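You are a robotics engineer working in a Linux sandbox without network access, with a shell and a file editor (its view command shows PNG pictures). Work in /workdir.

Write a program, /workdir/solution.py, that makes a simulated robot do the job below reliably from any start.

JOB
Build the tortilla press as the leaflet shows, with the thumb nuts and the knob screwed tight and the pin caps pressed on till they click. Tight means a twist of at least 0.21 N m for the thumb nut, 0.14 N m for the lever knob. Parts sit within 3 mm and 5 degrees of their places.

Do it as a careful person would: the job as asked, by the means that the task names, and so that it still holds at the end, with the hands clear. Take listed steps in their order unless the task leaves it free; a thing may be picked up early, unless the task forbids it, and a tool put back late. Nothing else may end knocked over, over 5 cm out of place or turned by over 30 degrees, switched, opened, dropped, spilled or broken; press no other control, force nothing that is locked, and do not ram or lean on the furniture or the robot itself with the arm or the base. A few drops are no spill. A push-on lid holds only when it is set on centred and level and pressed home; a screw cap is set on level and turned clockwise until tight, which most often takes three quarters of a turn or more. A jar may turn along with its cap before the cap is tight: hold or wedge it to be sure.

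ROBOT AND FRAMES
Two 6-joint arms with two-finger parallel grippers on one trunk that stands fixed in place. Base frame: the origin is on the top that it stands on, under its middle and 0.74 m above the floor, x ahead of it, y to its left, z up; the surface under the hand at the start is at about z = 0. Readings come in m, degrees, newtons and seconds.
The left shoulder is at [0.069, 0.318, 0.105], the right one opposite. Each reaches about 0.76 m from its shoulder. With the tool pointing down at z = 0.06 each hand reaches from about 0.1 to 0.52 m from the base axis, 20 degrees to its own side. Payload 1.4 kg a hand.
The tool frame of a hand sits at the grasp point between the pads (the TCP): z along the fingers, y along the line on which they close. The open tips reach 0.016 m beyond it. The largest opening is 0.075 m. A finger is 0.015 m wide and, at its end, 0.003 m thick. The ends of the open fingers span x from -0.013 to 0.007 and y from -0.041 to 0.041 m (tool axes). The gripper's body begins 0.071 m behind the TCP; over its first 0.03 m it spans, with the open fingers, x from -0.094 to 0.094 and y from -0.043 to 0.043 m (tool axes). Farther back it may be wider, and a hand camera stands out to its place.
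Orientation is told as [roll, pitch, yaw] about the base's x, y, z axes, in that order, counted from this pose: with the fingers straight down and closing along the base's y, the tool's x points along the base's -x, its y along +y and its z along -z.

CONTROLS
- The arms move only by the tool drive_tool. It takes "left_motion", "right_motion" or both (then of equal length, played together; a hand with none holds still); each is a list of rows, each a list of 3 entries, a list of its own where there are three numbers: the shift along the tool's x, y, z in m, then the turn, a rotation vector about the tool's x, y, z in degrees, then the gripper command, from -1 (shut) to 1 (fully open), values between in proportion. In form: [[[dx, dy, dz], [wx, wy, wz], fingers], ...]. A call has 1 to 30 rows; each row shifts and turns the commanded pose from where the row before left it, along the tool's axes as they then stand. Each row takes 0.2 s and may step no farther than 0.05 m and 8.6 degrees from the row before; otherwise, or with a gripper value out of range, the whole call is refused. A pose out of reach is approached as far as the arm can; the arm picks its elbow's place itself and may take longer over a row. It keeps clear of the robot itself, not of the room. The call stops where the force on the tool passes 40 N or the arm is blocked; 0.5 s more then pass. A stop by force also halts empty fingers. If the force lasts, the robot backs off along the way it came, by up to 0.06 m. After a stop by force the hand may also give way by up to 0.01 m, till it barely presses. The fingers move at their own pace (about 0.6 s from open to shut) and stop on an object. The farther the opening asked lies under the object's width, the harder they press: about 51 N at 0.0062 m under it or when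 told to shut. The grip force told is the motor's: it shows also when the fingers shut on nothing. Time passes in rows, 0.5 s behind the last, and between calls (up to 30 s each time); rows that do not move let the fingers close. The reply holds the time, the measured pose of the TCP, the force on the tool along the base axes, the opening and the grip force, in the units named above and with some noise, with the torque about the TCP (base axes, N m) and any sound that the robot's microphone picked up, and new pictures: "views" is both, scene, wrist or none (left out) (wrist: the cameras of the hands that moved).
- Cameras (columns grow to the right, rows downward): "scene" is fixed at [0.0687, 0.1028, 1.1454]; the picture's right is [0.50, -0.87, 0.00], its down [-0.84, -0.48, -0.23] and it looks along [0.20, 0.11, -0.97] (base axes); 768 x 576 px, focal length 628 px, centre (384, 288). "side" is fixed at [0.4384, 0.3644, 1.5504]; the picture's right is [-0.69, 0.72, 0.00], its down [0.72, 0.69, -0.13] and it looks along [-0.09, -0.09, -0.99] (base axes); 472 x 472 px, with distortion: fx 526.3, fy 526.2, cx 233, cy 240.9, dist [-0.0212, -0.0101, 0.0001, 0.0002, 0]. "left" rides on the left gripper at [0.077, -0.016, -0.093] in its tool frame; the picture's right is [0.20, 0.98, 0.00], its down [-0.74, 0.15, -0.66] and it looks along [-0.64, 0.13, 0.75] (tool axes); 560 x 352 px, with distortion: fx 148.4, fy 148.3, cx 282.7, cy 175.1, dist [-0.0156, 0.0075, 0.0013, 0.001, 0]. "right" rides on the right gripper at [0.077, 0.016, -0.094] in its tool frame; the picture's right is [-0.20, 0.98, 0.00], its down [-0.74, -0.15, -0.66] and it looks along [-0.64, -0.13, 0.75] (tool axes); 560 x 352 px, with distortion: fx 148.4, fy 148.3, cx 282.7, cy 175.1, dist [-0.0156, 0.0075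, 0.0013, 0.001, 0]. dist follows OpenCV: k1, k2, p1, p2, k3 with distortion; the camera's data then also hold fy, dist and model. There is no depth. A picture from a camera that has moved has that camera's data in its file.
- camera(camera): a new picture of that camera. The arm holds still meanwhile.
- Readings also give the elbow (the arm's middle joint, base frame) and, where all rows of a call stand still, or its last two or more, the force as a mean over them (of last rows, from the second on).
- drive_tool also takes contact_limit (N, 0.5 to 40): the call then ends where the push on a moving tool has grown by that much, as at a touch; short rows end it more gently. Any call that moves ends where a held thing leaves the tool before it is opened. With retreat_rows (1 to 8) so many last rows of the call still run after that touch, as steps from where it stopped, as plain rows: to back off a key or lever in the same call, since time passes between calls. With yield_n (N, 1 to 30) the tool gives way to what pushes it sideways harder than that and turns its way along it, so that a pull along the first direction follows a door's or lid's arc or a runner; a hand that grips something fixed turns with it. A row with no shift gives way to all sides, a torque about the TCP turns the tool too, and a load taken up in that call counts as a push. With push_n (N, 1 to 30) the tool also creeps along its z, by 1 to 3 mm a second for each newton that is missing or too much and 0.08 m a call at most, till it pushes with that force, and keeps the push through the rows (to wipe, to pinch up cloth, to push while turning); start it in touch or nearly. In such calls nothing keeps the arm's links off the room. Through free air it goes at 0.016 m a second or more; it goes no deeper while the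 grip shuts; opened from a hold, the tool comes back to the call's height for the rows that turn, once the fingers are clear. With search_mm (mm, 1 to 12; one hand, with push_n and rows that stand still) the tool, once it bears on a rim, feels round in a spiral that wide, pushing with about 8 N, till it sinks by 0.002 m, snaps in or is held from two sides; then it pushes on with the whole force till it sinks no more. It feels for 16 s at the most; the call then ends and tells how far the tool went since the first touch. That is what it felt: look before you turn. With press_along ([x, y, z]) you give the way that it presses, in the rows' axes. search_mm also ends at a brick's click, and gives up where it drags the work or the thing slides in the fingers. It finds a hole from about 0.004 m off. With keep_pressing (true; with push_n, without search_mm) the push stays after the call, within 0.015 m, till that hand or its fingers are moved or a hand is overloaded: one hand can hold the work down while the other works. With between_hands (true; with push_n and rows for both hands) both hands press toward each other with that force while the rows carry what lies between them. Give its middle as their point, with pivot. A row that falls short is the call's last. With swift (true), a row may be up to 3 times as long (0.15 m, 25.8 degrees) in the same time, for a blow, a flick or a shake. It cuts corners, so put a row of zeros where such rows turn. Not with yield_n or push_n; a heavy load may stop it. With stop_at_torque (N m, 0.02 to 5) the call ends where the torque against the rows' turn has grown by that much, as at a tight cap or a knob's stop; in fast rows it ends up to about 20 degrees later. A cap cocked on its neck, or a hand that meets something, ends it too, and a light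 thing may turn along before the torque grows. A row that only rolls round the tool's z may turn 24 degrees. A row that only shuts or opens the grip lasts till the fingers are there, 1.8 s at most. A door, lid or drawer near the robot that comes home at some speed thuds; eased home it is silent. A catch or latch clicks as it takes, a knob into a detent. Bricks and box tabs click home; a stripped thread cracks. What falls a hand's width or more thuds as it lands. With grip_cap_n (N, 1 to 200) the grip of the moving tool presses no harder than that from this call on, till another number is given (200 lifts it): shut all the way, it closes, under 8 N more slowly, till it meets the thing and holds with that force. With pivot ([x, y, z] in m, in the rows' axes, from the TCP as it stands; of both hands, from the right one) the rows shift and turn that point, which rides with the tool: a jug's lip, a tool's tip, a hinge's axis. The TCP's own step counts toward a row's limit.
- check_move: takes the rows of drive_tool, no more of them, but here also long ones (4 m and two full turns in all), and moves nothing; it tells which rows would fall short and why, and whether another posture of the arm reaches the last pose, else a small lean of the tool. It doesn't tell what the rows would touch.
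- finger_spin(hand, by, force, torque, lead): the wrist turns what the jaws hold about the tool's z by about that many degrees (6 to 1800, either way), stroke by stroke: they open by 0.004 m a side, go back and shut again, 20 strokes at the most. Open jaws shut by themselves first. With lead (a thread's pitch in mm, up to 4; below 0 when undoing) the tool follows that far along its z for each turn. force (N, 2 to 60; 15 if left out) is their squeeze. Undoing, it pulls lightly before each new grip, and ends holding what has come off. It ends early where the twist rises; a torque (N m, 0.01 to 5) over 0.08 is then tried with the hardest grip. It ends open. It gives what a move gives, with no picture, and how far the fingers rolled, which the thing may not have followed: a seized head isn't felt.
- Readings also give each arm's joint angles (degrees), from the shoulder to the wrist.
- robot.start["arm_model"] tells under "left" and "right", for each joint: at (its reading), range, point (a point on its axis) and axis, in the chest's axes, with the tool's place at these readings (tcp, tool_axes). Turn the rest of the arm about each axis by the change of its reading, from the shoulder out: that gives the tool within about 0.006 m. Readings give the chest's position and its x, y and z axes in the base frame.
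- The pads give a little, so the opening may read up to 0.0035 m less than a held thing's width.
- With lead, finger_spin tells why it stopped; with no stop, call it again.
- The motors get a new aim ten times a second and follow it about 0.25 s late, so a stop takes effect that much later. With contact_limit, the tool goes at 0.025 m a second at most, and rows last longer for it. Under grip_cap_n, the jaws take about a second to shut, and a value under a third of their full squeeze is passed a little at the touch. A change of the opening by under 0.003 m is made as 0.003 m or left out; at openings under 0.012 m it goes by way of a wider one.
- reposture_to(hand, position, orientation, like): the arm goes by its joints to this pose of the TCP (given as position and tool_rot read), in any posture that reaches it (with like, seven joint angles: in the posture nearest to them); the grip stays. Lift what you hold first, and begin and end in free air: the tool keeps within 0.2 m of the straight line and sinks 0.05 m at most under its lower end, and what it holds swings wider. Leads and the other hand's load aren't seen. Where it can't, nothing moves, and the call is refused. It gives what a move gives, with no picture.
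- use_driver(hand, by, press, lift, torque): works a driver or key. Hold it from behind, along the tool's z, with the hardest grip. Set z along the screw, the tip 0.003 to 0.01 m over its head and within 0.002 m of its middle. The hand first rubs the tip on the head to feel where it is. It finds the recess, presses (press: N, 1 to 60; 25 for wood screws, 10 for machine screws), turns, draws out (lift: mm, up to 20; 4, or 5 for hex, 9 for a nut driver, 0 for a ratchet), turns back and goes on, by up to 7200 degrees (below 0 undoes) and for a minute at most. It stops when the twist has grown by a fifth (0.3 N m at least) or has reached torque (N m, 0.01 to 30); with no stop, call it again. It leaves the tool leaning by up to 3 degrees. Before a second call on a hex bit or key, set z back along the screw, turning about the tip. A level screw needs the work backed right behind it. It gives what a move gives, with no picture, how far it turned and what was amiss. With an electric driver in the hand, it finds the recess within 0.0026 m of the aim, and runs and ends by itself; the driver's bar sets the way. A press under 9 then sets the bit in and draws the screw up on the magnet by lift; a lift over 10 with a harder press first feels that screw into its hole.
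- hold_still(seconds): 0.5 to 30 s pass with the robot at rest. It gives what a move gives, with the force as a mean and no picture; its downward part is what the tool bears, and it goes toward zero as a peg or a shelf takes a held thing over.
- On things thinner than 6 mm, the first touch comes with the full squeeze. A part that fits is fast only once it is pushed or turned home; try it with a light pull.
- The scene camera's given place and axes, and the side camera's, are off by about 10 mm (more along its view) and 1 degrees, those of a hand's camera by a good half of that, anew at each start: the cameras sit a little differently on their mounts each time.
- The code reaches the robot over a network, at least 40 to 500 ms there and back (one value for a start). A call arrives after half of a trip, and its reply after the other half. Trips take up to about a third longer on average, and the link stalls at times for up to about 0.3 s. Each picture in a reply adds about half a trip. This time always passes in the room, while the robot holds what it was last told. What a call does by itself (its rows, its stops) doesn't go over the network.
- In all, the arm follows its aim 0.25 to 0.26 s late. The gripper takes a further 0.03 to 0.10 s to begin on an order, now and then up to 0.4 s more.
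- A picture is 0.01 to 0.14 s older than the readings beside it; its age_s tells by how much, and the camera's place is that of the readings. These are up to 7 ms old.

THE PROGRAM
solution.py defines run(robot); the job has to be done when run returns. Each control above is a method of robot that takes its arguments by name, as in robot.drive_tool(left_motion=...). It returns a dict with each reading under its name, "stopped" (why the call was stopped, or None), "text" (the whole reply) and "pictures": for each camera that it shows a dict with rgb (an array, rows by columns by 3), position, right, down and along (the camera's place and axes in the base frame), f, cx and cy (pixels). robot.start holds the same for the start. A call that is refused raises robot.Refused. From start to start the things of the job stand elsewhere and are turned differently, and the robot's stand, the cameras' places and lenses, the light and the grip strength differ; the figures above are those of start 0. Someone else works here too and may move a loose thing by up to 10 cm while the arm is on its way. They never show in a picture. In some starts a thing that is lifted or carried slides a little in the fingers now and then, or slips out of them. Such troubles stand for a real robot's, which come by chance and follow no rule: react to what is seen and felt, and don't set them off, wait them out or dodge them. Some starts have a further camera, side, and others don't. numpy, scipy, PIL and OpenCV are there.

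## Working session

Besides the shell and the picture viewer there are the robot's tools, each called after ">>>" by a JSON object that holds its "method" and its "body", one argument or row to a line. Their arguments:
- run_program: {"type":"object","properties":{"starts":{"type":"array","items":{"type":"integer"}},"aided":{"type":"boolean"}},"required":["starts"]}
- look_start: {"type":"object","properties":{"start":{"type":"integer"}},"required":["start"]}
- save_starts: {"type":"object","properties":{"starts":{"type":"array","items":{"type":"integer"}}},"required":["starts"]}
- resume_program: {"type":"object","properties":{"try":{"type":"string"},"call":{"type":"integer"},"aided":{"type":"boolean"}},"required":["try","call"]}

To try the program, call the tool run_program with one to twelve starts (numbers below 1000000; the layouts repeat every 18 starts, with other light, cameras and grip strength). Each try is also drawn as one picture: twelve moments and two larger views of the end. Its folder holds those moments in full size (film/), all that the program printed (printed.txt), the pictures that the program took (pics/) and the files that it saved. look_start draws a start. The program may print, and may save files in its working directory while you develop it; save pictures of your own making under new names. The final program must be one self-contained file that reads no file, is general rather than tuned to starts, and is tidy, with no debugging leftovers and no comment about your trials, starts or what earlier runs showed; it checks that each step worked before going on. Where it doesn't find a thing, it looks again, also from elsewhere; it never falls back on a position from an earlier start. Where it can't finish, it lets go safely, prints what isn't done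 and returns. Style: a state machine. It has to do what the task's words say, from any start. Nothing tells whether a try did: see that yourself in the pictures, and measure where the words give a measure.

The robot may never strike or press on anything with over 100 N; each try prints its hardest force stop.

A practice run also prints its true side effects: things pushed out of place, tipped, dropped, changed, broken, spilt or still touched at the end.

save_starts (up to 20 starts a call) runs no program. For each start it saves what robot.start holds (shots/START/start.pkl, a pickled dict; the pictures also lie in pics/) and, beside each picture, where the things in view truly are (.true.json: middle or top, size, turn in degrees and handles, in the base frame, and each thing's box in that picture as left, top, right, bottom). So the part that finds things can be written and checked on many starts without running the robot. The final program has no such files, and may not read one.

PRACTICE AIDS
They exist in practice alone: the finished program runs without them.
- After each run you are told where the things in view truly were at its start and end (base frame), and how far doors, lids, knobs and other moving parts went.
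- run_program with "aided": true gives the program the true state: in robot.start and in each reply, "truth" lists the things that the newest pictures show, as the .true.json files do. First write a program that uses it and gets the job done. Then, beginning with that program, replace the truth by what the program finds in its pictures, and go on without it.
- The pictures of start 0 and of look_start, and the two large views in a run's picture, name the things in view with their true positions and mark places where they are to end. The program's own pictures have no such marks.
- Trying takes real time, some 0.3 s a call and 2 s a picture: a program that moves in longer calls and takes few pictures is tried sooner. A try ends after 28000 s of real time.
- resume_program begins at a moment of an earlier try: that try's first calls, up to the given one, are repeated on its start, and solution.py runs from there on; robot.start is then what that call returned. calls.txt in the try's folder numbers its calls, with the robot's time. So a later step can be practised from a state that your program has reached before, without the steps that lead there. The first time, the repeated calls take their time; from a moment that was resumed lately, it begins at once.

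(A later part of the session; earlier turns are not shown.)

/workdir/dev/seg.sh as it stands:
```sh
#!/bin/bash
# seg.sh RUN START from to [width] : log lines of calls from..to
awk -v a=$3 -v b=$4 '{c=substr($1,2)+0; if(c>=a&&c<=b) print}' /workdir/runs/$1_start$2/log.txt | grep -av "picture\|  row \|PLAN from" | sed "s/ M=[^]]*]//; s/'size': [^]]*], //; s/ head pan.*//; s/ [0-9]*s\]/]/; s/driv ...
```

>>> {"method": "run_program", "body": {
  "starts": [45,46,47,48,49,50,51,52,53],
  "aided": true
}}

```text
start 45: the program ran to its end; ended at 2562 s after 1043 calls; force stops 0; side effects: none; picture: runs/038_start45/film.png
truly, at the start (base frame, m): press base middle [0.329, 0.097, 0.021], turned -89.0 degrees; hinge bracket middle [0.273, 0.461, 0.025], turned 90.0 degrees; lever bracket middle [0.106, -0.127, 0.046], turned -121.0 degrees; pressing plate middle [0.459, 0.493, 0.031], turned -180.0 degrees; pivot pin middle [0.315, 0.292, 0.011], turned 11.0 degrees; wear pad middle [0.351, -0.168, 0.009], turned -59.0 degrees; press lever middle [0.331, -0.368, 0.017], turned 106.0 degrees; pivot pin middle [0.371, 0.27, 0.011], turned 11.0 degrees; thumb nut middle [0.18, 0.288, 0.008], turned 121.0 degrees; thumb nut middle [0.09, 0.124, 0.008], turned 180.0 degrees; thumb nut middle [0.286, -0.248, 0.008], turned 59.0 degrees; thumb nut middle [0.583, -0.231, 0.008], turned 26.0 degrees; pin cap middle [0.246, -0.033, 0.011], turned -11.0 degrees; pin cap middle [0.348, -0.059, 0.011], turned -18.0 degrees; lever knob middle [0.435, -0.175, 0.017], turned 16.0 degrees; pin rest middle [0.339, 0.271, 0.007], turned -112.0 degrees
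truly, at the end (base frame, m): press base middle [0.33, 0.097, 0.021], turned -89.0 degrees; hinge bracket middle [0.448, 0.099, 0.051], turned 91.0 degrees; lever bracket middle [0.212, 0.093, 0.072], turned 91.0 degrees; pressing plate middle [0.459, 0.493, 0.031], turned -180.0 degrees; pivot pin middle [0.315, 0.292, 0.011], turned 11.0 degrees; wear pad middle [0.351, -0.168, 0.009], turned -59.0 degrees; press lever middle [0.331, -0.368, 0.017], turned 106.0 degrees; pivot pin middle [0.371, 0.27, 0.011], turned 11.0 degrees; thumb nut middle [0.213, 0.037, 0.037], turned -7.0 degrees; thumb nut middle [0.198, 0.124, 0.043], turned 166.0 degrees; thumb nut middle [0.21, 0.151, 0.037], turned 94.0 degrees; thumb nut middle [0.213, 0.038, 0.052], turned 84.0 degrees; pin cap middle [0.246, -0.033, 0.011], turned -11.0 degrees; pin cap middle [0.348, -0.059, 0.011], turned -18.0 degrees; lever knob middle [0.435, -0.175, 0.017], turned 16.0 degrees; pin rest middle [0.339, 0.271, 0.007], turned -112.0 degrees
lever bracket: done
hinge bracket: done
thumb nut 1: the nut does not get tight
thumb nut 1: the fingers closed to 0.0136 m on the nut
thumb nut 1: the right hand cannot reach there
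thumb nut 1: the nut does not go into its place
thumb nut 1: the nut does not go into its place
thumb nut 1: done
thumb nut 2: the fingers closed to 0.0071 m on the nut
thumb nut 2: the nut does not go into its place
thumb nut 2: the nut does not go into its place
thumb nut 2: no free way for the left arm
thumb nut 2: no free way for the left arm
thumb nut 2: no free way for the left arm
thumb nut 2: no free way for the left arm
thumb nut 2: no free way for the left arm
thumb nut 2: no free way for the left arm
thumb nut 2: no free way for the left arm
thumb nut 2: no free way for the left arm
thumb nut 2: no free way for the left arm
thumb nut 2: no free way for the left arm
thumb nut 2: no free way for the left arm
thumb nut 2: no free way for the left arm
thumb nut 2: no free way for the left arm
thumb nut 2: no free way for the left arm
thumb nut 2: no free way for the left arm
Not done: thumb nut 2, thumb nut 3, thumb nut 4, plate, hinge pin, hinge cap, wear pad, lever, lever pin, lever cap, knob

start 46: the program ran to its end; ended at 1151 s after 463 calls; force stops 0; side effects: none; picture: runs/038_start46/film.png
truly, at the start (base frame, m): press base middle [0.366, -0.062, 0.021], turned -87.0 degrees; hinge bracket middle [0.166, 0.148, 0.025], turned -10.0 degrees; lever bracket middle [0.301, -0.291, 0.046], turned 161.0 degrees; pressing plate middle [0.452, 0.365, 0.031], turned -91.0 degrees; pivot pin middle [0.34, 0.143, 0.011], turned 25.0 degrees; wear pad middle [0.478, -0.22, 0.009], turned 44.0 degrees; press lever middle [0.513, -0.47, 0.017], turned -95.0 degrees; pivot pin middle [0.4, 0.134, 0.011], turned 25.0 degrees; thumb nut middle [0.135, 0.069, 0.008], turned 135.0 degrees; thumb nut middle [0.459, 0.176, 0.008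], turned 128.0 degrees; thumb nut middle [0.144, 0.009, 0.008], turned -35.0 degrees; thumb nut middle [0.376, -0.397, 0.008], turned -141.0 degrees; pin cap middle [0.266, -0.218, 0.011], turned -37.0 degrees; pin cap middle [0.329, -0.197, 0.011], turned -14.0 degrees; lever knob middle [0.633, -0.35, 0.017], turned -97.0 degrees; pin rest middle [0.369, 0.127, 0.007], turned -98.0 degrees
truly, at the end (base frame, m): press base middle [0.366, -0.062, 0.021], turned -87.0 degrees; hinge bracket middle [0.483, -0.055, 0.051], turned -87.0 degrees; lever bracket middle [0.248, -0.068, 0.072], turned 93.0 degrees; pressing plate middle [0.452, 0.365, 0.031], turned -91.0 degrees; pivot pin middle [0.34, 0.143, 0.011], turned 25.0 degrees; wear pad middle [0.478, -0.22, 0.009], turned 44.0 degrees; press lever middle [0.513, -0.47, 0.017], turned -95.0 degrees; pivot pin middle [0.4, 0.134, 0.011], turned 25.0 degrees; thumb nut middle [0.152, 0.02, 0.008], turned 130.0 degrees; thumb nut middle [0.459, 0.176, 0.008], turned 128.0 degrees; thumb nut middle [0.245, -0.012, 0.037], turned -65.0 degrees; thumb nut middle [0.162, -0.076, 0.008], turned -176.0 degrees; pin cap middle [0.266, -0.218, 0.011], turned -37.0 degrees; pin cap middle [0.329, -0.197, 0.011], turned -14.0 degrees; lever knob middle [0.633, -0.35, 0.017], turned -97.0 degrees
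lever bracket: done
hinge bracket: done
thumb nut 1: the fingers closed to 0.0000 m on the nut
thumb nut 1: the nut does not go into its place
thumb nut 1: no free way for the right arm
thumb nut 1: no free way for the right arm
thumb nut 1: no free way for the right arm
thumb nut 1: no free way for the right arm
thumb nut 1: no free way for the right arm
thumb nut 1: no free way for the right arm
thumb nut 1: no free way for the right arm
thumb nut 1: no free way for the right arm
thumb nut 1: no free way for the right arm
thumb nut 1: no free way for the right arm
thumb nut 1: no free way for the right arm
thumb nut 1: no free way for the right arm
thumb nut 1: no free way for the right arm
thumb nut 1: no free way for the right arm
thumb nut 1: the nut does not go into its place
Not done: thumb nut 1, thumb nut 2, thumb nut 3, thumb nut 4, plate, hinge pin, hinge cap, wear pad, lever, lever pin, lever cap, knob

start 47: the program ran to its end; ended at 3592 s after 1721 calls; force stops 0; side effects: none; picture: runs/038_start47/film.png
truly, at the start (base frame, m): press base middle [0.365, 0.155, 0.021], turned -90.0 degrees; hinge bracket middle [0.239, 0.564, 0.025], turned -71.0 degrees; lever bracket middle [0.469, -0.063, 0.046], turned -89.0 degrees; pressing plate middle [0.451, 0.547, 0.031], turned 23.0 degrees; pivot pin middle [0.343, 0.31, 0.011], turned 26.0 degrees; wear pad middle [0.374, -0.074, 0.009], turned 171.0 degrees; press lever middle [0.3, -0.308, 0.017], turned 150.0 degrees; pivot pin middle [0.403, 0.303, 0.011], turned 26.0 degrees; thumb nut middle [0.151, -0.036, 0.008], turned 76.0 degrees; thumb nut middle [0.473, 0.332, 0.008], turned 18.0 degrees; thumb nut middle [0.147, 0.107, 0.008], turned -30.0 degrees;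 thumb nut middle [0.093, 0.032, 0.008], turned 145.0 degrees; pin cap middle [0.299, 0.019, 0.011], turned -62.0 degrees; pin cap middle [0.38, 0.01, 0.011], turned -62.0 degrees; lever knob middle [0.181, -0.119, 0.017], turned 178.0 degrees; pin rest middle [0.372, 0.295, 0.007], turned -97.0 degrees
truly, at the end (base frame, m): press base middle [0.365, 0.156, 0.021], turned -90.0 degrees; hinge bracket middle [0.483, 0.156, 0.051], turned -90.0 degrees; lever bracket middle [0.247, 0.155, 0.071], turned -91.0 degrees; pressing plate middle [0.451, 0.547, 0.031], turned 23.0 degrees; pivot pin middle [0.343, 0.31, 0.011], turned 26.0 degrees; wear pad middle [0.374, -0.074, 0.009], turned 171.0 degrees; press lever middle [0.3, -0.308, 0.017], turned 150.0 degrees; pivot pin middle [0.403, 0.303, 0.011], turned 26.0 degrees; thumb nut middle [0.247, 0.213, 0.037], turned 150.0 degrees; thumb nut middle [0.483, 0.223, 0.037], turned -14.0 degrees; thumb nut middle [0.247, 0.099, 0.037], turned -40.0 degrees; thumb nut middle [0.483, 0.087, 0.037], turned 27.0 degrees; pin cap middle [0.299, 0.019, 0.011], turned -62.0 degrees; pin cap middle [0.38, 0.01, 0.011], turned -62.0 degrees; lever knob middle [0.181, -0.119, 0.017], turned 178.0 degrees
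lever bracket: done
hinge bracket: done
thumb nut 1: done
thumb nut 2: done
thumb nut 3: done
thumb nut 4: the fingers closed to 0.0003 m on the nut
thumb nut 4: no nut is to be found
thumb nut 4: no nut is to be found
thumb nut 4: no nut is to be found
thumb nut 4: no nut is to be found
thumb nut 4: no nut is to be found
thumb nut 4: no nut is to be found
thumb nut 4: no nut is to be found
thumb nut 4: no nut is to be found
thumb nut 4: no nut is to be found
thumb nut 4: no nut is to be found
Not done: thumb nut 4, plate, hinge pin, hinge cap, wear pad, lever, lever pin, lever cap, knob

start 48: the program ran to its end; ended at 2493 s after 1064 calls; force stops 0; side effects: none; picture: runs/038_start48/film.png
truly, at the start (base frame, m): press base middle [0.342, -0.045, 0.021], turned -93.0 degrees; hinge bracket middle [0.226, 0.353, 0.025], turned 53.0 degrees; lever bracket middle [0.438, -0.538, 0.046], turned -158.0 degrees; pressing plate middle [0.482, 0.38, 0.031], turned -18.0 degrees; pivot pin middle [0.37, 0.155, 0.011], turned 16.0 degrees; wear pad middle [0.326, -0.314, 0.009], turned -24.0 degrees; press lever middle [0.275, -0.386, 0.017], turned 94.0 degrees; pivot pin middle [0.427, 0.137, 0.011], turned 16.0 degrees; thumb nut middle [0.089, 0.065, 0.008], turned -152.0 degrees; thumb nut middle [0.17, 0.203, 0.008], turned 25.0 degrees; thumb nut middle [0.258, -0.203, 0.008], turned 146.0 degrees; thumb nut middle [0.481, -0.291, 0.008], turned -74.0 degrees; pin cap middle [0.341, -0.249, 0.011], turned -43.0 degrees; pin cap middle [0.337, -0.208, 0.011], turned -15.0 degrees; lever knob middle [0.136, -0.216, 0.017], turned -91.0 degrees; pin rest middle [0.395, 0.135, 0.007], turned -108.0 degrees
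truly, at the end (base frame, m): press base middle [0.341, -0.045, 0.021], turned -93.0 degrees; hinge bracket middle [0.46, -0.05, 0.051], turned 87.0 degrees; lever bracket middle [0.223, -0.038, 0.072], turned -93.0 degrees; pressing plate middle [0.482, 0.38, 0.031], turned -18.0 degrees; pivot pin middle [0.37, 0.155, 0.011], turned 16.0 degrees; wear pad middle [0.326, -0.314, 0.009], turned -24.0 degrees; press lever middle [0.275, -0.386, 0.017], turned 94.0 degrees; pivot pin middle [0.427, 0.137, 0.011], turned 16.0 degrees; thumb nut middle [0.221, -0.096, 0.037], turned -178.0 degrees; thumb nut middle [0.495, 0.11, 0.008], turned 53.0 degrees; thumb nut middle [0.226, 0.018, 0.037], turned 165.0 degrees; thumb nut middle [0.462, 0.018, 0.038], turned -15.0 degrees; pin cap middle [0.341, -0.249, 0.011], turned -43.0 degrees; pin cap middle [0.337, -0.208, 0.011], turned -15.0 degrees; lever knob middle [0.136, -0.216, 0.017], turned -91.0 degrees
lever bracket: done
hinge bracket: done
thumb nut 1: done
thumb nut 2: done
thumb nut 3: the fingers closed to 0.0000 m on the nut
thumb nut 3: the right hand cannot reach there
thumb nut 3: no free way for the right arm
thumb nut 3: no free way for the right arm
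thumb nut 3: the right hand cannot reach there
thumb nut 3: no free way for the right arm
thumb nut 3: the right hand cannot reach there
thumb nut 3: no free way for the right arm
thumb nut 3: the nut does not go into its place
thumb nut 3: the right hand cannot reach there
thumb nut 3: the nut does not go into its place
thumb nut 3: the nut does not go into its place
Not done: thumb nut 3, thumb nut 4, plate, hinge pin, hinge cap, wear pad, lever, lever pin, lever cap, knob

start 49: the program ran to its end; ended at 2301 s after 855 calls; force stops 0; side effects: none; picture: runs/038_start49/film.png
truly, at the start (base frame, m): press base middle [0.311, 0.042, 0.021], turned -84.0 degrees; hinge bracket middle [0.194, 0.382, 0.025], turned -180.0 degrees; lever bracket middle [0.233, -0.162, 0.046], turned -6.0 degrees; pressing plate middle [0.459, 0.417, 0.031], turned -88.0 degrees; pivot pin middle [0.376, 0.227, 0.011], turned 50.0 degrees; wear pad middle [0.299, -0.251, 0.009], turned 5.0 degrees; press lever middle [0.261, -0.462, 0.017], turned 143.0 degrees; pivot pin middle [0.433, 0.244, 0.011], turned 50.0 degrees; thumb nut middle [0.205, 0.195, 0.008], turned 153.0 degrees; thumb nut middle [0.509, 0.155, 0.008], turned 55.0 degrees; thumb nut middle [0.118, -0.195, 0.008], turned -166.0 degrees; thumb nut middle [0.407, -0.22, 0.008], turned -107.0 degrees; pin cap middle [0.261, -0.109, 0.011], turned -24.0 degrees; pin cap middle [0.374, -0.132, 0.011], turned -42.0 degrees; lever knob middle [0.474, -0.286, 0.017], turned 180.0 degrees; pin rest middle [0.408, 0.225, 0.007], turned -73.0 degrees
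truly, at the end (base frame, m): press base middle [0.311, 0.042, 0.021], turned -84.0 degrees; hinge bracket middle [0.428, 0.054, 0.05], turned 96.0 degrees; lever bracket middle [0.193, 0.029, 0.072], turned -84.0 degrees; pressing plate middle [0.331, 0.044, 0.057], turned -84.0 degrees; pivot pin middle [0.192, 0.032, 0.103], turned 6.0 degrees; wear pad middle [0.301, 0.041, 0.085], turned 5.0 degrees; press lever middle [0.301, 0.04, 0.11], turned -84.0 degrees; pivot pin middle [0.427, 0.056, 0.061], turned -173.0 degrees; thumb nut middle [0.199, -0.027, 0.037], turned 77.0 degrees; thumb nut middle [0.422, 0.122, 0.037], turned 22.0 degrees; thumb nut middle [0.435, -0.014, 0.037], turned 72.0 degrees; thumb nut middle [0.188, 0.087, 0.037], turned -77.0 degrees; pin cap middle [0.195, 0.0, 0.103], turned -174.0 degrees; pin cap middle [0.431, 0.025, 0.061], turned -173.0 degrees; lever knob middle [0.407, 0.052, 0.132], turned -127.0 degrees
lever bracket: done
hinge bracket: done
thumb nut 1: done
thumb nut 2: done
thumb nut 3: done
thumb nut 4: done
plate: done
hinge pin: done
hinge cap: done
wear pad: done
lever: done
lever pin: done
lever cap: done
knob: done
The tortilla press is built.

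start 50: the program ran to its end; ended at 2131 s after 920 calls; force stops 0; side effects: none; picture: runs/038_start50/film.png
truly, at the start (base frame, m): press base middle [0.369, 0.242, 0.021], turned -90.0 degrees; hinge bracket middle [0.145, 0.527, 0.025], turned -135.0 degrees; lever bracket middle [0.332, -0.095, 0.046], turned -147.0 degrees; pressing plate middle [0.389, 0.592, 0.031], turned -74.0 degrees; pivot pin middle [0.31, 0.404, 0.011], turned 41.0 degrees; wear pad middle [0.294, 0.063, 0.009], turned 93.0 degrees; press lever middle [0.55, -0.182, 0.017], turned 163.0 degrees; pivot pin middle [0.37, 0.411, 0.011], turned 41.0 degrees; thumb nut middle [0.074, 0.169, 0.008], turned -68.0 degrees; thumb nut middle [0.423, 0.407, 0.008], turned 44.0 degrees; thumb nut middle [0.171, 0.367, 0.008], turned 93.0 degrees; thumb nut middle [0.178, 0.182, 0.008], turned 18.0 degrees; pin cap middle [0.415, 0.063, 0.011], turned -36.0 degrees; pin cap middle [0.424, 0.107, 0.011], turned 2.0 degrees; lever knob middle [0.183, 0.101, 0.017], turned -73.0 degrees; pin rest middle [0.341, 0.397, 0.007], turned -83.0 degrees
truly, at the end (base frame, m): press base middle [0.369, 0.242, 0.021], turned -90.0 degrees; hinge bracket middle [0.487, 0.241, 0.051], turned 90.0 degrees; lever bracket middle [0.251, 0.242, 0.072], turned -90.0 degrees; pressing plate middle [0.39, 0.242, 0.057], turned -90.0 degrees; pivot pin middle [0.486, 0.244, 0.061], turned 0.0 degrees; wear pad middle [0.359, 0.241, 0.085], turned 180.0 degrees; press lever middle [0.361, 0.243, 0.11], turned -90.0 degrees; pivot pin middle [0.252, 0.245, 0.103], turned 0.0 degrees; thumb nut middle [0.487, 0.174, 0.037], turned -133.0 degrees; thumb nut middle [0.251, 0.299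, 0.037], turned 46.0 degrees; thumb nut middle [0.487, 0.31, 0.037], turned 1.0 degrees; thumb nut middle [0.251, 0.185, 0.037], turned -35.0 degrees; pin cap middle [0.486, 0.213, 0.061], turned 0.0 degrees; pin cap middle [0.251, 0.213, 0.103], turned 0.0 degrees; lever knob middle [0.467, 0.243, 0.132], turned -27.0 degrees; pin rest middle [0.341, 0.397, 0.007], turned -83.0 degrees
lever bracket: done
hinge bracket: done
thumb nut 1: done
thumb nut 2: done
thumb nut 3: done
thumb nut 4: done
plate: done
hinge pin: done
hinge cap: done
wear pad: done
lever: done
lever pin: done
lever cap: done
knob: done
The tortilla press is built.

start 51: the program ran to its end; ended at 4997 s after 2138 calls; force stops 0; side effects: none; picture: runs/038_start51/film.png
truly, at the start (base frame, m): press base middle [0.3, -0.023, 0.021], turned -90.0 degrees; hinge bracket middle [0.177, 0.325, 0.025], turned -117.0 degrees; lever bracket middle [0.448, -0.282, 0.046], turned 3.0 degrees; pressing plate middle [0.454, 0.435, 0.031], turned 13.0 degrees; pivot pin middle [0.277, 0.175, 0.011], turned 44.0 degrees; wear pad middle [0.42, -0.464, 0.009], turned -161.0 degrees; press lever middle [0.19, -0.449, 0.017], turned -85.0 degrees; pivot pin middle [0.336, 0.185, 0.011], turned 44.0 degrees; thumb nut middle [0.203, 0.148, 0.008], turned 163.0 degrees; thumb nut middle [0.395, 0.155, 0.008], turned -46.0 degrees; thumb nut middle [0.331, -0.26, 0.008], turned -22.0 degrees; thumb nut middle [0.443, -0.196, 0.008], turned -123.0 degrees; pin cap middle [0.26, -0.187, 0.011], turned -49.0 degrees; pin cap middle [0.321, -0.197, 0.011], turned -53.0 degrees; lever knob middle [0.221, -0.299, 0.017], turned -66.0 degrees; pin rest middle [0.309, 0.169, 0.007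], turned -80.0 degrees
truly, at the end (base frame, m): press base middle [0.299, -0.024, 0.021], turned -90.0 degrees; hinge bracket middle [0.418, -0.023, 0.051], turned 90.0 degrees; lever bracket middle [0.181, -0.024, 0.072], turned -90.0 degrees; pressing plate middle [0.454, 0.435, 0.031], turned 13.0 degrees; pivot pin middle [0.277, 0.175, 0.011], turned 44.0 degrees; wear pad middle [0.42, -0.464, 0.009], turned -161.0 degrees; press lever middle [0.19, -0.449, 0.017], turned -85.0 degrees; pivot pin middle [0.336, 0.185, 0.011], turned 44.0 degrees; thumb nut middle [0.182, -0.082, 0.037], turned 130.0 degrees; thumb nut middle [0.417, 0.045, 0.037], turned -81.0 degrees; thumb nut middle [0.181, 0.032, 0.037], turned 16.0 degrees; thumb nut middle [0.174, -0.076, 0.052], turned 89.0 degrees; pin cap middle [0.26, -0.187, 0.011], turned -49.0 degrees; pin cap middle [0.321, -0.197, 0.011], turned -53.0 degrees; lever knob middle [0.221, -0.299, 0.017], turned -66.0 degrees
lever bracket: done
hinge bracket: done
thumb nut 1: done
thumb nut 2: the fingers closed to 0.0144 m on the nut
thumb nut 2: no free way for the right arm
thumb nut 2: done
thumb nut 3: done
thumb nut 4: no nut is to be found
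thumb nut 4: no nut is to be found
thumb nut 4: no nut is to be found
thumb nut 4: no nut is to be found
thumb nut 4: no nut is to be found
thumb nut 4: no nut is to be found
thumb nut 4: no nut is to be found
thumb nut 4: no nut is to be found
thumb nut 4: no nut is to be found
thumb nut 4: no nut is to be found
thumb nut 4: no nut is to be found
Not done: thumb nut 4, plate, hinge pin, hinge cap, wear pad, lever, lever pin, lever cap, knob

start 52: the program ran to its end; ended at 6065 s after 2428 calls; force stops 0; side effects: none; picture: runs/038_start52/film.png
truly, at the start (base frame, m): press base middle [0.362, -0.066, 0.021], turned -95.0 degrees; hinge bracket middle [0.194, 0.141, 0.025], turned -168.0 degrees; lever bracket middle [0.101, -0.122, 0.046], turned 66.0 degrees; pressing plate middle [0.543, 0.35, 0.031], turned -41.0 degrees; pivot pin middle [0.335, 0.17, 0.011], turned 18.0 degrees; wear pad middle [0.514, -0.43, 0.009], turned 38.0 degrees; press lever middle [0.328, -0.424, 0.017], turned 128.0 degrees; pivot pin middle [0.393, 0.155, 0.011], turned 18.0 degrees; thumb nut middle [0.508, 0.163, 0.008], turned -61.0 degrees; thumb nut middle [0.431, 0.082, 0.008], turned -48.0 degrees; thumb nut middle [0.41, -0.26, 0.008], turned 61.0 degrees; thumb nut middle [0.593, -0.357, 0.008], turned -136.0 degrees; pin cap middle [0.318, -0.244, 0.011], turned -36.0 degrees; pin cap middle [0.372, -0.209, 0.011], turned -14.0 degrees; lever knob middle [0.481, -0.238, 0.017], turned 67.0 degrees; pin rest middle [0.361, 0.152, 0.007], turned -105.0 degrees
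truly, at the end (base frame, m): press base middle [0.361, -0.065, 0.021], turned -95.0 degrees; hinge bracket middle [0.479, -0.075, 0.051], turned 85.0 degrees; lever bracket middle [0.244, -0.055, 0.072], turned 85.0 degrees; pressing plate middle [0.543, 0.35, 0.031], turned -41.0 degrees; pivot pin middle [0.335, 0.17, 0.011], turned 18.0 degrees; wear pad middle [0.514, -0.43, 0.009], turned 38.0 degrees; press lever middle [0.328, -0.424, 0.017], turned 128.0 degrees; pivot pin middle [0.393, 0.155, 0.011], turned 18.0 degrees; thumb nut middle [0.485, -0.008, 0.037], turned -60.0 degrees; thumb nut middle [0.239, -0.112, 0.037], turned -115.0 degrees; thumb nut middle [0.249, 0.002, 0.037], turned 104.0 degrees; thumb nut middle [0.238, -0.111, 0.052], turned -121.0 degrees; pin cap middle [0.318, -0.244, 0.011], turned -36.0 degrees; pin cap middle [0.372, -0.209, 0.011], turned -14.0 degrees; lever knob middle [0.481, -0.238, 0.017], turned 67.0 degrees
lever bracket: done
hinge bracket: done
thumb nut 1: done
thumb nut 2: the fingers closed to 0.0080 m on the nut
thumb nut 2: the nut does not go into its place
thumb nut 2: the nut does not go into its place
thumb nut 2: no free way for the right arm
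thumb nut 2: the nut does not go into its place
thumb nut 2: the nut does not go into its place
thumb nut 2: the nut has jammed over its seat
thumb nut 2: done
thumb nut 3: the fingers closed to 0.0000 m on the nut
thumb nut 3: no nut is to be found
thumb nut 3: no nut is to be found
thumb nut 3: no nut is to be found
thumb nut 3: no nut is to be found
thumb nut 3: no nut is to be found
thumb nut 3: no nut is to be found
thumb nut 3: no nut is to be found
thumb nut 3: no nut is to be found
thumb nut 3: no nut is to be found
thumb nut 3: no nut is to be found
Not done: thumb nut 3, thumb nut 4, plate, hinge pin, hinge cap, wear pad, lever, lever pin, lever cap, knob

start 53: the program ran to its end; ended at 4532 s after 2138 calls; force stops 0; side effects: none; picture: runs/038_start53/film.png
truly, at the start (base frame, m): press base middle [0.361, 0.238, 0.021], turned -93.0 degrees; hinge bracket middle [0.187, 0.519, 0.025], turned -30.0 degrees; lever bracket middle [0.136, -0.068, 0.046], turned 97.0 degrees; pressing plate middle [0.454, 0.619, 0.031], turned 2.0 degrees; pivot pin middle [0.329, 0.42, 0.011], turned 25.0 degrees; wear pad middle [0.354, -0.06, 0.009], turned -18.0 degrees; press lever middle [0.367, -0.238, 0.017], turned -126.0 degrees; pivot pin middle [0.389, 0.411, 0.011], turned 25.0 degrees; thumb nut middle [0.136, 0.189, 0.008], turned -96.0 degrees; thumb nut middle [0.451, 0.461, 0.008], turned -73.0 degrees; thumb nut middle [0.479, 0.045, 0.008], turned -172.0 degrees; thumb nut middle [0.267, 0.04, 0.008], turned -105.0 degrees; pin cap middle [0.356, 0.078, 0.011], turned -20.0 degrees; pin cap middle [0.402, 0.072, 0.011], turned -40.0 degrees; lever knob middle [0.496, -0.048, 0.017], turned -126.0 degrees; pin rest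 middle [0.357, 0.405, 0.007], turned -98.0 degrees
truly, at the end (base frame, m): press base middle [0.36, 0.239, 0.021], turned -93.0 degrees; hinge bracket middle [0.477, 0.232, 0.051], turned -94.0 degrees; lever bracket middle [0.241, 0.246, 0.072], turned -94.0 degrees; pressing plate middle [0.539, 0.606, 0.031], turned 2.0 degrees; pivot pin middle [0.329, 0.42, 0.011], turned 25.0 degrees; wear pad middle [0.354, -0.06, 0.009], turned -18.0 degrees; press lever middle [0.367, -0.238, 0.017], turned -126.0 degrees; pivot pin middle [0.389, 0.411, 0.011], turned 25.0 degrees; thumb nut middle [0.242, 0.308, 0.052], turned -124.0 degrees; thumb nut middle [0.238, 0.189, 0.037], turned -172.0 degrees; thumb nut middle [0.481, 0.299, 0.037], turned -169.0 degrees; thumb nut middle [0.245, 0.303, 0.037], turned -30.0 degrees; pin cap middle [0.356, 0.078, 0.011], turned -20.0 degrees; pin cap middle [0.402, 0.072, 0.011], turned -40.0 degrees; lever knob middle [0.496, -0.048, 0.017], turned -126.0 degrees; pin rest middle [0.357, 0.405, 0.007], turned -98.0 degrees
lever bracket: done
hinge bracket: done
thumb nut 1: the fingers closed to 0.0000 m on the nut
thumb nut 1: the nut does not go into its place
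thumb nut 1: the nut does not go into its place
thumb nut 1: the nut does not go into its place
thumb nut 1: the nut has jammed over its seat
thumb nut 1: done
thumb nut 2: done
thumb nut 3: done
thumb nut 4: no nut is to be found
thumb nut 4: no nut is to be found
thumb nut 4: no nut is to be found
thumb nut 4: no nut is to be found
thumb nut 4: no nut is to be found
thumb nut 4: no nut is to be found
thumb nut 4: no nut is to be found
thumb nut 4: no nut is to be found
thumb nut 4: no nut is to be found
thumb nut 4: no nut is to be found
thumb nut 4: no nut is to be found
Not done: thumb nut 4, plate, hinge pin, hinge cap, wear pad, lever, lever pin, lever cap, knob
```

```bash
cd /workdir; for s in 45 46 47 48 51 52 53; do grep -a -m1 "TROUBLE" runs/038_start$s/log.txt; done; c=$(grep -a -m1 TROUBLE runs/038_start46/log.txt | sed 's/\[\([0-9]*\).*/\1/'); dev/seg.sh 038 46 $((c-14)) $c 210
```

```text
[210 561s] TROUBLE the nut does not get tight
[183 484s] TROUBLE the fingers closed to 0.0000 m on the nut
[357 913s] TROUBLE the fingers closed to 0.0003 m on the nut
[369 909s] TROUBLE the fingers closed to 0.0000 m on the nut
[260 662s] TROUBLE the fingers closed to 0.0144 m on the nut
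[233 623s] TROUBLE the fingers closed to 0.0080 m on the nut
[158 387s] TROUBLE the fingers closed to 0.0000 m on the nut
[169] r n=10 p=[244.08 -7.64 55.75] lag=[-1.78 -1.85 2.35] dq=[0.25 0.02 -0.49 1.44 -0.36 0.03] F=[-0.9, -0.6, 0.0] w=25.5/16.7 {swift: True, stop_at_torque: 0.25, grip_cap_n: 18} 
[170] r n=10 p=[244.61 -7.08 55.06] lag=[-0.54 0.4 0.94] dq=[0.08 0.05 -0.52 0.81 0.14 0.49] F=[2.6, 4.8, -0.3] w=40.6/0.1 {swift: True} 
[171] r n=10 p=[245.2 -6.86 54.97] lag=[-0.68 -1.05 1.91] dq=[0.1 0.1 -0.57 1.2 -0.11 -0.19] F=[4.8, 5.3, 2.3] w=25.5/17.4 {swift: True, stop_at_torque: 0.25, grip_cap_n: 18} 
[172] r n=10 p=[244.04 -5.46 55.32] lag=[-1.04 2. 1.61] dq=[0.31 0.34 -1.03 1.09 0.07 0.93] F=[1.7, 4.2, 0.4] w=40.6/0.0 {swift: True} 
[173] r n=10 p=[245.48 -6.3 55.07] lag=[-0.37 -0.54 2.38] dq=[0.25 0.4 -1.15 1.62 -0.39 -0.25] F=[2.0, 2.2, 1.4] w=25.5/16.7 {swift: True, stop_at_torque: 0.25, grip_cap_n: 18} 
[174] r n=10 p=[245.27 -5.78 55.03] lag=[0.17 1.7 1.67] dq=[0.15 0.39 -1.08 1.08 -0.04 0.77] F=[2.2, 4.2, 1.4] w=40.6/0.1 {swift: True} 
[175] r n=10 p=[244.29 -7.19 55.36] lag=[-1.57 -1.44 2.94] dq=[0.32 -0.28 -0.28 1.15 -0.47 0.04] F=[0.8, 1.3, 0.6] w=25.5/16.5 {swift: True, stop_at_torque: 0.25, grip_cap_n: 18} 
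[176] r n=10 p=[244.59 -6.48 55.43] lag=[-0.53 1. 2.44] dq=[0.16 0.13 -0.96 1.2 0.06 0.78] F=[-2.2, -2.4, 0.6] w=40.6/0.1 {swift: True} 
[177] r n=10 p=[244.89 -6.79 55.52] lag=[-0.97 -1.04 3.41] dq=[0.27 -0.38 -0.32 1.05 -0.46 0.11] F=[3.2, 4.7, 3.5] w=25.5/16.9 {swift: True, stop_at_torque: 0.25, grip_cap_n: 18} 
[178] r n=10 p=[247.21 -5.92 53.44] lag=[1.97 1.6 0.8 ] dq=[-0.28 0.58 -1.22 0.98 0.24 0.52] F=[1.8, 5.0, 1.4] w=40.6/0.1 {swift: True} 
[179] r n=10 p=[243.78 -7.34 53.69] lag=[-2.07 -1.54 2.17] dq=[0.31 0.25 -0.74 1.66 -0.31 -0.13] F=[-2.1, -2.6, 0.3] w=25.5/16.9 {swift: True, stop_at_torque: 0.25, grip_cap_n: 18} 
[180] r n=10 p=[244.89 -5.37 53.52] lag=[-0.23 2.11 1.27] dq=[0.15 0.43 -1.1 1.04 0.16 0.76] F=[1.3, 5.0, 0.2] w=40.6/0.0 {swift: True} 
[181] r n=10 p=[245.18 -6.31 53.77] lag=[-0.67 -0.54 2.54] dq=[0.25 0.31 -1.04 1.58 -0.34 -0.06] F=[3.6, 4.1, 1.6] w=25.5/16.9 {swift: True, stop_at_torque: 0.25, grip_cap_n: 18} 
[182] r n=10 p=[244.46 -5.36 53.22] lag=[-0.63 2.11 1.33] dq=[0.25 0.41 -1.06 1.04 0.06 0.87] F=[1.5, 3.0, 0.2] w=40.6/0.1 {swift: True} 
[183] r n=10 p=[261.49 2. 50.57] lag=[15.53 7.36 -1.6 ] dq=[-0.21 -0.16 -1.02 -2.49 -1.87 -0.18] F=[0.0, -2.1, -1.2] w=0.0/0.1 {swift: True, stop_at_torque: 0.25, grip_cap_n: 18} stopped in row 10 (right hand):
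[183] FORGET nut [245.29 -7.25 43.81]
[183] TROUBLE the fingers closed to 0.0000 m on the nut
[183] STATE recover thumb nut 1
```

```bash
cd /workdir; dev/seg.sh 038 46 140 168 200 | cut -c1-200; grep -a SCREWED runs/038_start*/log.txt | cut -c6-; grep -a "STROKES\|PLANNED" runs/035_start36/log.txt | head -3; diff <(sed -n '/def screw/,$p' tmp/src_035b/s11_skills.py) <(sed -n '/def screw/,$p' src/s11_skills.py)
```

```text
[140] see base OK 0.46/1794 0.46/1797 0.47/1799 d [-0.5 -0.2 -0.2 0. 0.1 -0. ] sd [0.16 0.17 0.16 0.06 0.06 0.07] 0.87s
[140] see nut OK 0.41/80 0.43/81 0.44/83 d [0. -0. 0. 0.1 -0. 0. ] sd [0.26 0.42 0.47 0.78 0.63 0.13] 0.14s
[140] SITS insert True 0.7 [-0.05 -0.02 -0.69 0.21 -0.18 -0.03]
[141] r n=4 p=[244.82 -7.62 55.43] lag=[-0.5 -0.1 -1. ] dq=[0.19 -0.3 0.36 -0.09 -0.18 0.22] F=[0.5, 0.6, 0.6] w=33.1/0.1 
[142] r n=6 p=[245.29 -5.87 87.61] lag=[0.47 1.83 -2.89] dq=[0.19 0.2 0.03 -0.27 -0.08 0.22] F=[0.5, 1.9, 1.1] w=33.1/0.1 
[143] see base OK 0.49/1662 0.49/1651 0.49/1656 d [-0.1 0.3 0.4 -0. -0. 0.1] sd [0.19 0.18 0.2 0.07 0.07 0.08] 0.86s
[143] see nut OK 0.37/82 d [0. 0.1 0.1 0. -0. -0. ] sd [0.45 0.48 0.79 0.89 0.8 0.15] 0.04s
[143] SITS check_seat True 0.6 [-0.03 0.09 -0.64 0.19 -0.27 -0.03]
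[144] hold_still {seconds: 0.5} 
[144] CHECKPOINT fit done=2
[144] STATE tighten thumb nut 1
[145] r n=19 p=[242.28 -6.17 74.36] lag=[-1.42 0.68 -3.19] dq=[0.25 0.35 0. 0.18 0.14 0.23] F=[1.9, 3.9, 0.5] w=41.2/0.1 
[146] see base OK 0.59/1122 0.59/1128 0.59/1127 d [1.4 -0.4 0.4 0.1 -0.1 -0.1] sd [0.18 0.19 0.23 0.07 0.1 0.09] 0.58s
[146] see nut OK 0.41/79 d [0. 0. -0.1 -0. -0. -0. ] sd [0.23 0.23 0.32 0.21 0.22 0.14] 0.03s
[147] r n=14 p=[243.29 -5.64 73.06] lag=[0.32 0.24 -0.2 ] dq=[0.06 -0.08 -0.11 0.31 -0.12 -0.07] F=[-0.3, 1.7, 0.9] w=41.2/0.1 
[148] see nut OK 0.27/81 d [-0.7 0.5 0.1 -0. -0. 0.1] sd [0.29 0.27 0.35 0.21 0.22 0.15] 0.03s
[149] r n=2 p=[243.62 -6.57 62.86] lag=[-0.99 0.57 2.35] dq=[0.28 -0.53 -0.09 0.41 -0.14 0.05] F=[2.1, 4.4, 0.6] w=41.2/0.0 
[150] r n=14 p=[243.64 -7.15 57.17] lag=[-0.39 -0.43 -0.23] dq=[0.16 -0.21 0.15 0.15 -0.23 0.13] F=[-1.1, -0.4, 0.1] w=41.2/0.0 
[151] r n=10 p=[245.81 -6.73 57.76] lag=[-0.35 -0.81 0.83] dq=[0.12 -0.08 -0.15 0.64 -0.2 -0.12] F=[1.5, 3.6, 1.3] w=25.5/17.0 {swift: True, stop_at_torque: 0.25, grip_cap_n: 18} 
[152] r n=10 p=[245.47 -5.19 56.54] lag=[0.35 2.29 -0.94] dq=[0.04 0.36 -0.52 0.26 0.22 0.21] F=[3.2, 3.6, 0.1] w=40.6/0.0 {swift: True} 
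[153] r n=10 p=[243.98 -7.12 56.08] lag=[-1.89 -1.35 -0.27] dq=[0.29 0.04 0.04 0.73 -0.27 -0.11] F=[0.3, -0.5, 0.6] w=25.8/14.2 {swift: True, stop_at_torque: 0.25, grip_cap_n: 18} 
[154] r n=10 p=[245.38 -6.89 57.17] lag=[0.25 0.59 0.13] dq=[0.07 0.2 -0.46 0.6 -0.07 0.39] F=[2.1, 2.6, 1.2] w=40.6/0.1 {swift: True} 
[155] r n=10 p=[245.2 -6.81 56.76] lag=[-0.69 -1.05 0.7 ] dq=[0.2 -0.06 -0.13 0.7 -0.33 -0.16] F=[5.6, 4.7, 2.2] w=25.5/16.7 {swift: True, stop_at_torque: 0.25, grip_cap_n: 18} 
[156] r n=10 p=[245.02 -5.97 56.27] lag=[-0.05 1.49 -0.41] dq=[0.23 0.36 -0.53 0.51 -0.16 0.46] F=[2.1, 4.1, 1.1] w=40.6/0.2 {swift: True} 
[157] r n=10 p=[245.3 -6.99 56.4 ] lag=[-0.58 -1.25 0.76] dq=[0.27 0.24 -0.55 1.11 -0.47 -0.42] F=[3.1, 4.0, 0.8] w=25.5/16.7 {swift: True, stop_at_torque: 0.25, grip_cap_n: 18} 
[158] r n=10 p=[244.88 -6.68 55.3 ] lag=[-0.25 0.79 -1.05] dq=[0.12 0.17 -0.18 0.25 0.03 0.42] F=[2.3, 4.7, -0.3] w=40.6/0.1 {swift: True} 
[159] r n=10 p=[244.48 -6.48 55.5 ] lag=[-1.38 -0.75 0.22] dq=[0.38 0.2 -0.37 0.95 -0.43 -0.21] F=[4.4, 4.2, 0.1] w=25.8/13.7 {swift: True, stop_at_torque: 0.25, grip_cap_n: 18} 
[160] r n=10 p=[244.2 -4.76 55.61] lag=[-0.85 2.69 -0.38] dq=[0.34 0.36 -0.59 0.4 0.04 0.63] F=[2.4, 5.0, 0.6] w=40.6/0.0 {swift: True} 
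[161] r n=10 p=[246.1 -6.41 55.43] lag=[0.22 -0.65 0.49] dq=[0.16 0.3 -0.63 0.98 -0.39 -0.22] F=[1.9, 2.0, 0.1] w=25.5/16.9 {swift: True, stop_at_torque: 0.25, grip_cap_n: 18} 
[162] r n=10 p=[243.35 -6.66 56.44] lag=[-1.74 0.8 0.88] dq=[0.3 0.03 -0.48 0.81 0.15 0.71] F=[1.8, 2.1, 1.2] w=40.6/0.1 {swift: True} 
[163] r n=10 p=[245.1 -6.74 56.5 ] lag=[-0.78 -0.95 1.95] dq=[0.13 0.01 -0.47 1.1 -0.15 -0.15] F=[4.3, 4.9, 1.9] w=25.5/17.3 {swift: True, stop_at_torque: 0.25, grip_cap_n: 18} 
[164] r n=10 p=[243.87 -5.97 55.07] lag=[-1.24 1.5 -0.15] dq=[0.22 0.17 -0.45 0.53 0.25 0.61] F=[1.5, 1.3, 0.6] w=40.6/0.1 {swift: True} 
[165] r n=10 p=[245.71 -6.71 55.43] lag=[-0.18 -0.95 1.22] dq=[0.16 0.12 -0.52 1. -0.32 -0.31] F=[2.6, 3.5, 0.1] w=25.5/17.2 {swift: True, stop_at_torque: 0.25, grip_cap_n: 18} 
[166] r n=10 p=[245.83 -6. 55.54] lag=[0.66 1.5 0.71] dq=[-0.04 0.45 -0.99 0.9 0.15 0.67] F=[1.5, 2.9, 0.4] w=40.6/0.0 {swift: True} 
[167] r n=10 p=[244.48 -7.14 56.52] lag=[-1.38 -1.35 2.78] dq=[0.24 0.24 -0.91 1.71 -0.28 -0.19] F=[2.7, 5.4, 1.9] w=25.5/16.0 {swift: True, stop_at_torque: 0.25, grip_cap_n: 18} 
[168] r n=10 p=[244.89 -6.37 55.39] lag=[-0.24 1.1 0.98] dq=[0.08 0.36 -0.92 1.09 0.14 0.42] F=[2.3, 3.8, -0.6] w=40.6/0.0 {swift: True} 
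038_start45/log.txt:[688 1695s] SCREWED left 84 3.02
038_start47/log.txt:[161 390s] SCREWED left 120 2.03
038_start47/log.txt:[226 565s] SCREWED left 156 1.44
038_start47/log.txt:[297 749s] SCREWED left 180 1.15
038_start48/log.txt:[189 439s] SCREWED right 132 1.56
038_start48/log.txt:[284 676s] SCREWED left 84 2.42
038_start49/log.txt:[178 481s] SCREWED right 108 1.85
038_start49/log.txt:[264 717s] SCREWED left 132 1.56
038_start49/log.txt:[344 935s] SCREWED left 180 1.15
038_start49/log.txt:[416 1135s] SCREWED right 180 1.15
038_start49/log.txt:[804 2166s] SCREWED left 132 1.96
038_start50/log.txt:[173 409s] SCREWED left 144 1.75
038_start50/log.txt:[250 595s] SCREWED left 156 1.44
038_start50/log.txt:[332 792s] SCREWED left 180 1.15
038_start50/log.txt:[421 1012s] SCREWED left 180 1.15
038_start50/log.txt:[871 2024s] SCREWED left 132 1.96
038_start51/log.txt:[178 443s] SCREWED right 132 1.56
038_start51/log.txt:[419 1050s] SCREWED right 72 3.14
038_start51/log.txt:[481 1227s] SCREWED left 180 1.15
038_start52/log.txt:[141 370s] SCREWED right 132 1.56
038_start52/log.txt:[822 2106s] SCREWED right 72 3.42
038_start52/log.txt:[835 2135s] SCREWED right 60 4.33
038_start53/log.txt:[572 1314s] SCREWED left 96 2.72
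038_start53/log.txt:[651 1508s] SCREWED left 60 3.37
038_start53/log.txt:[724 1696s] SCREWED left 144 1.43
038_start53/log.txt:[789 1861s] SCREWED left 180 1.15
20d19
<             L('STROKE',round(done),round(turned),stopped); truth_report(self,'knob','nut')
```

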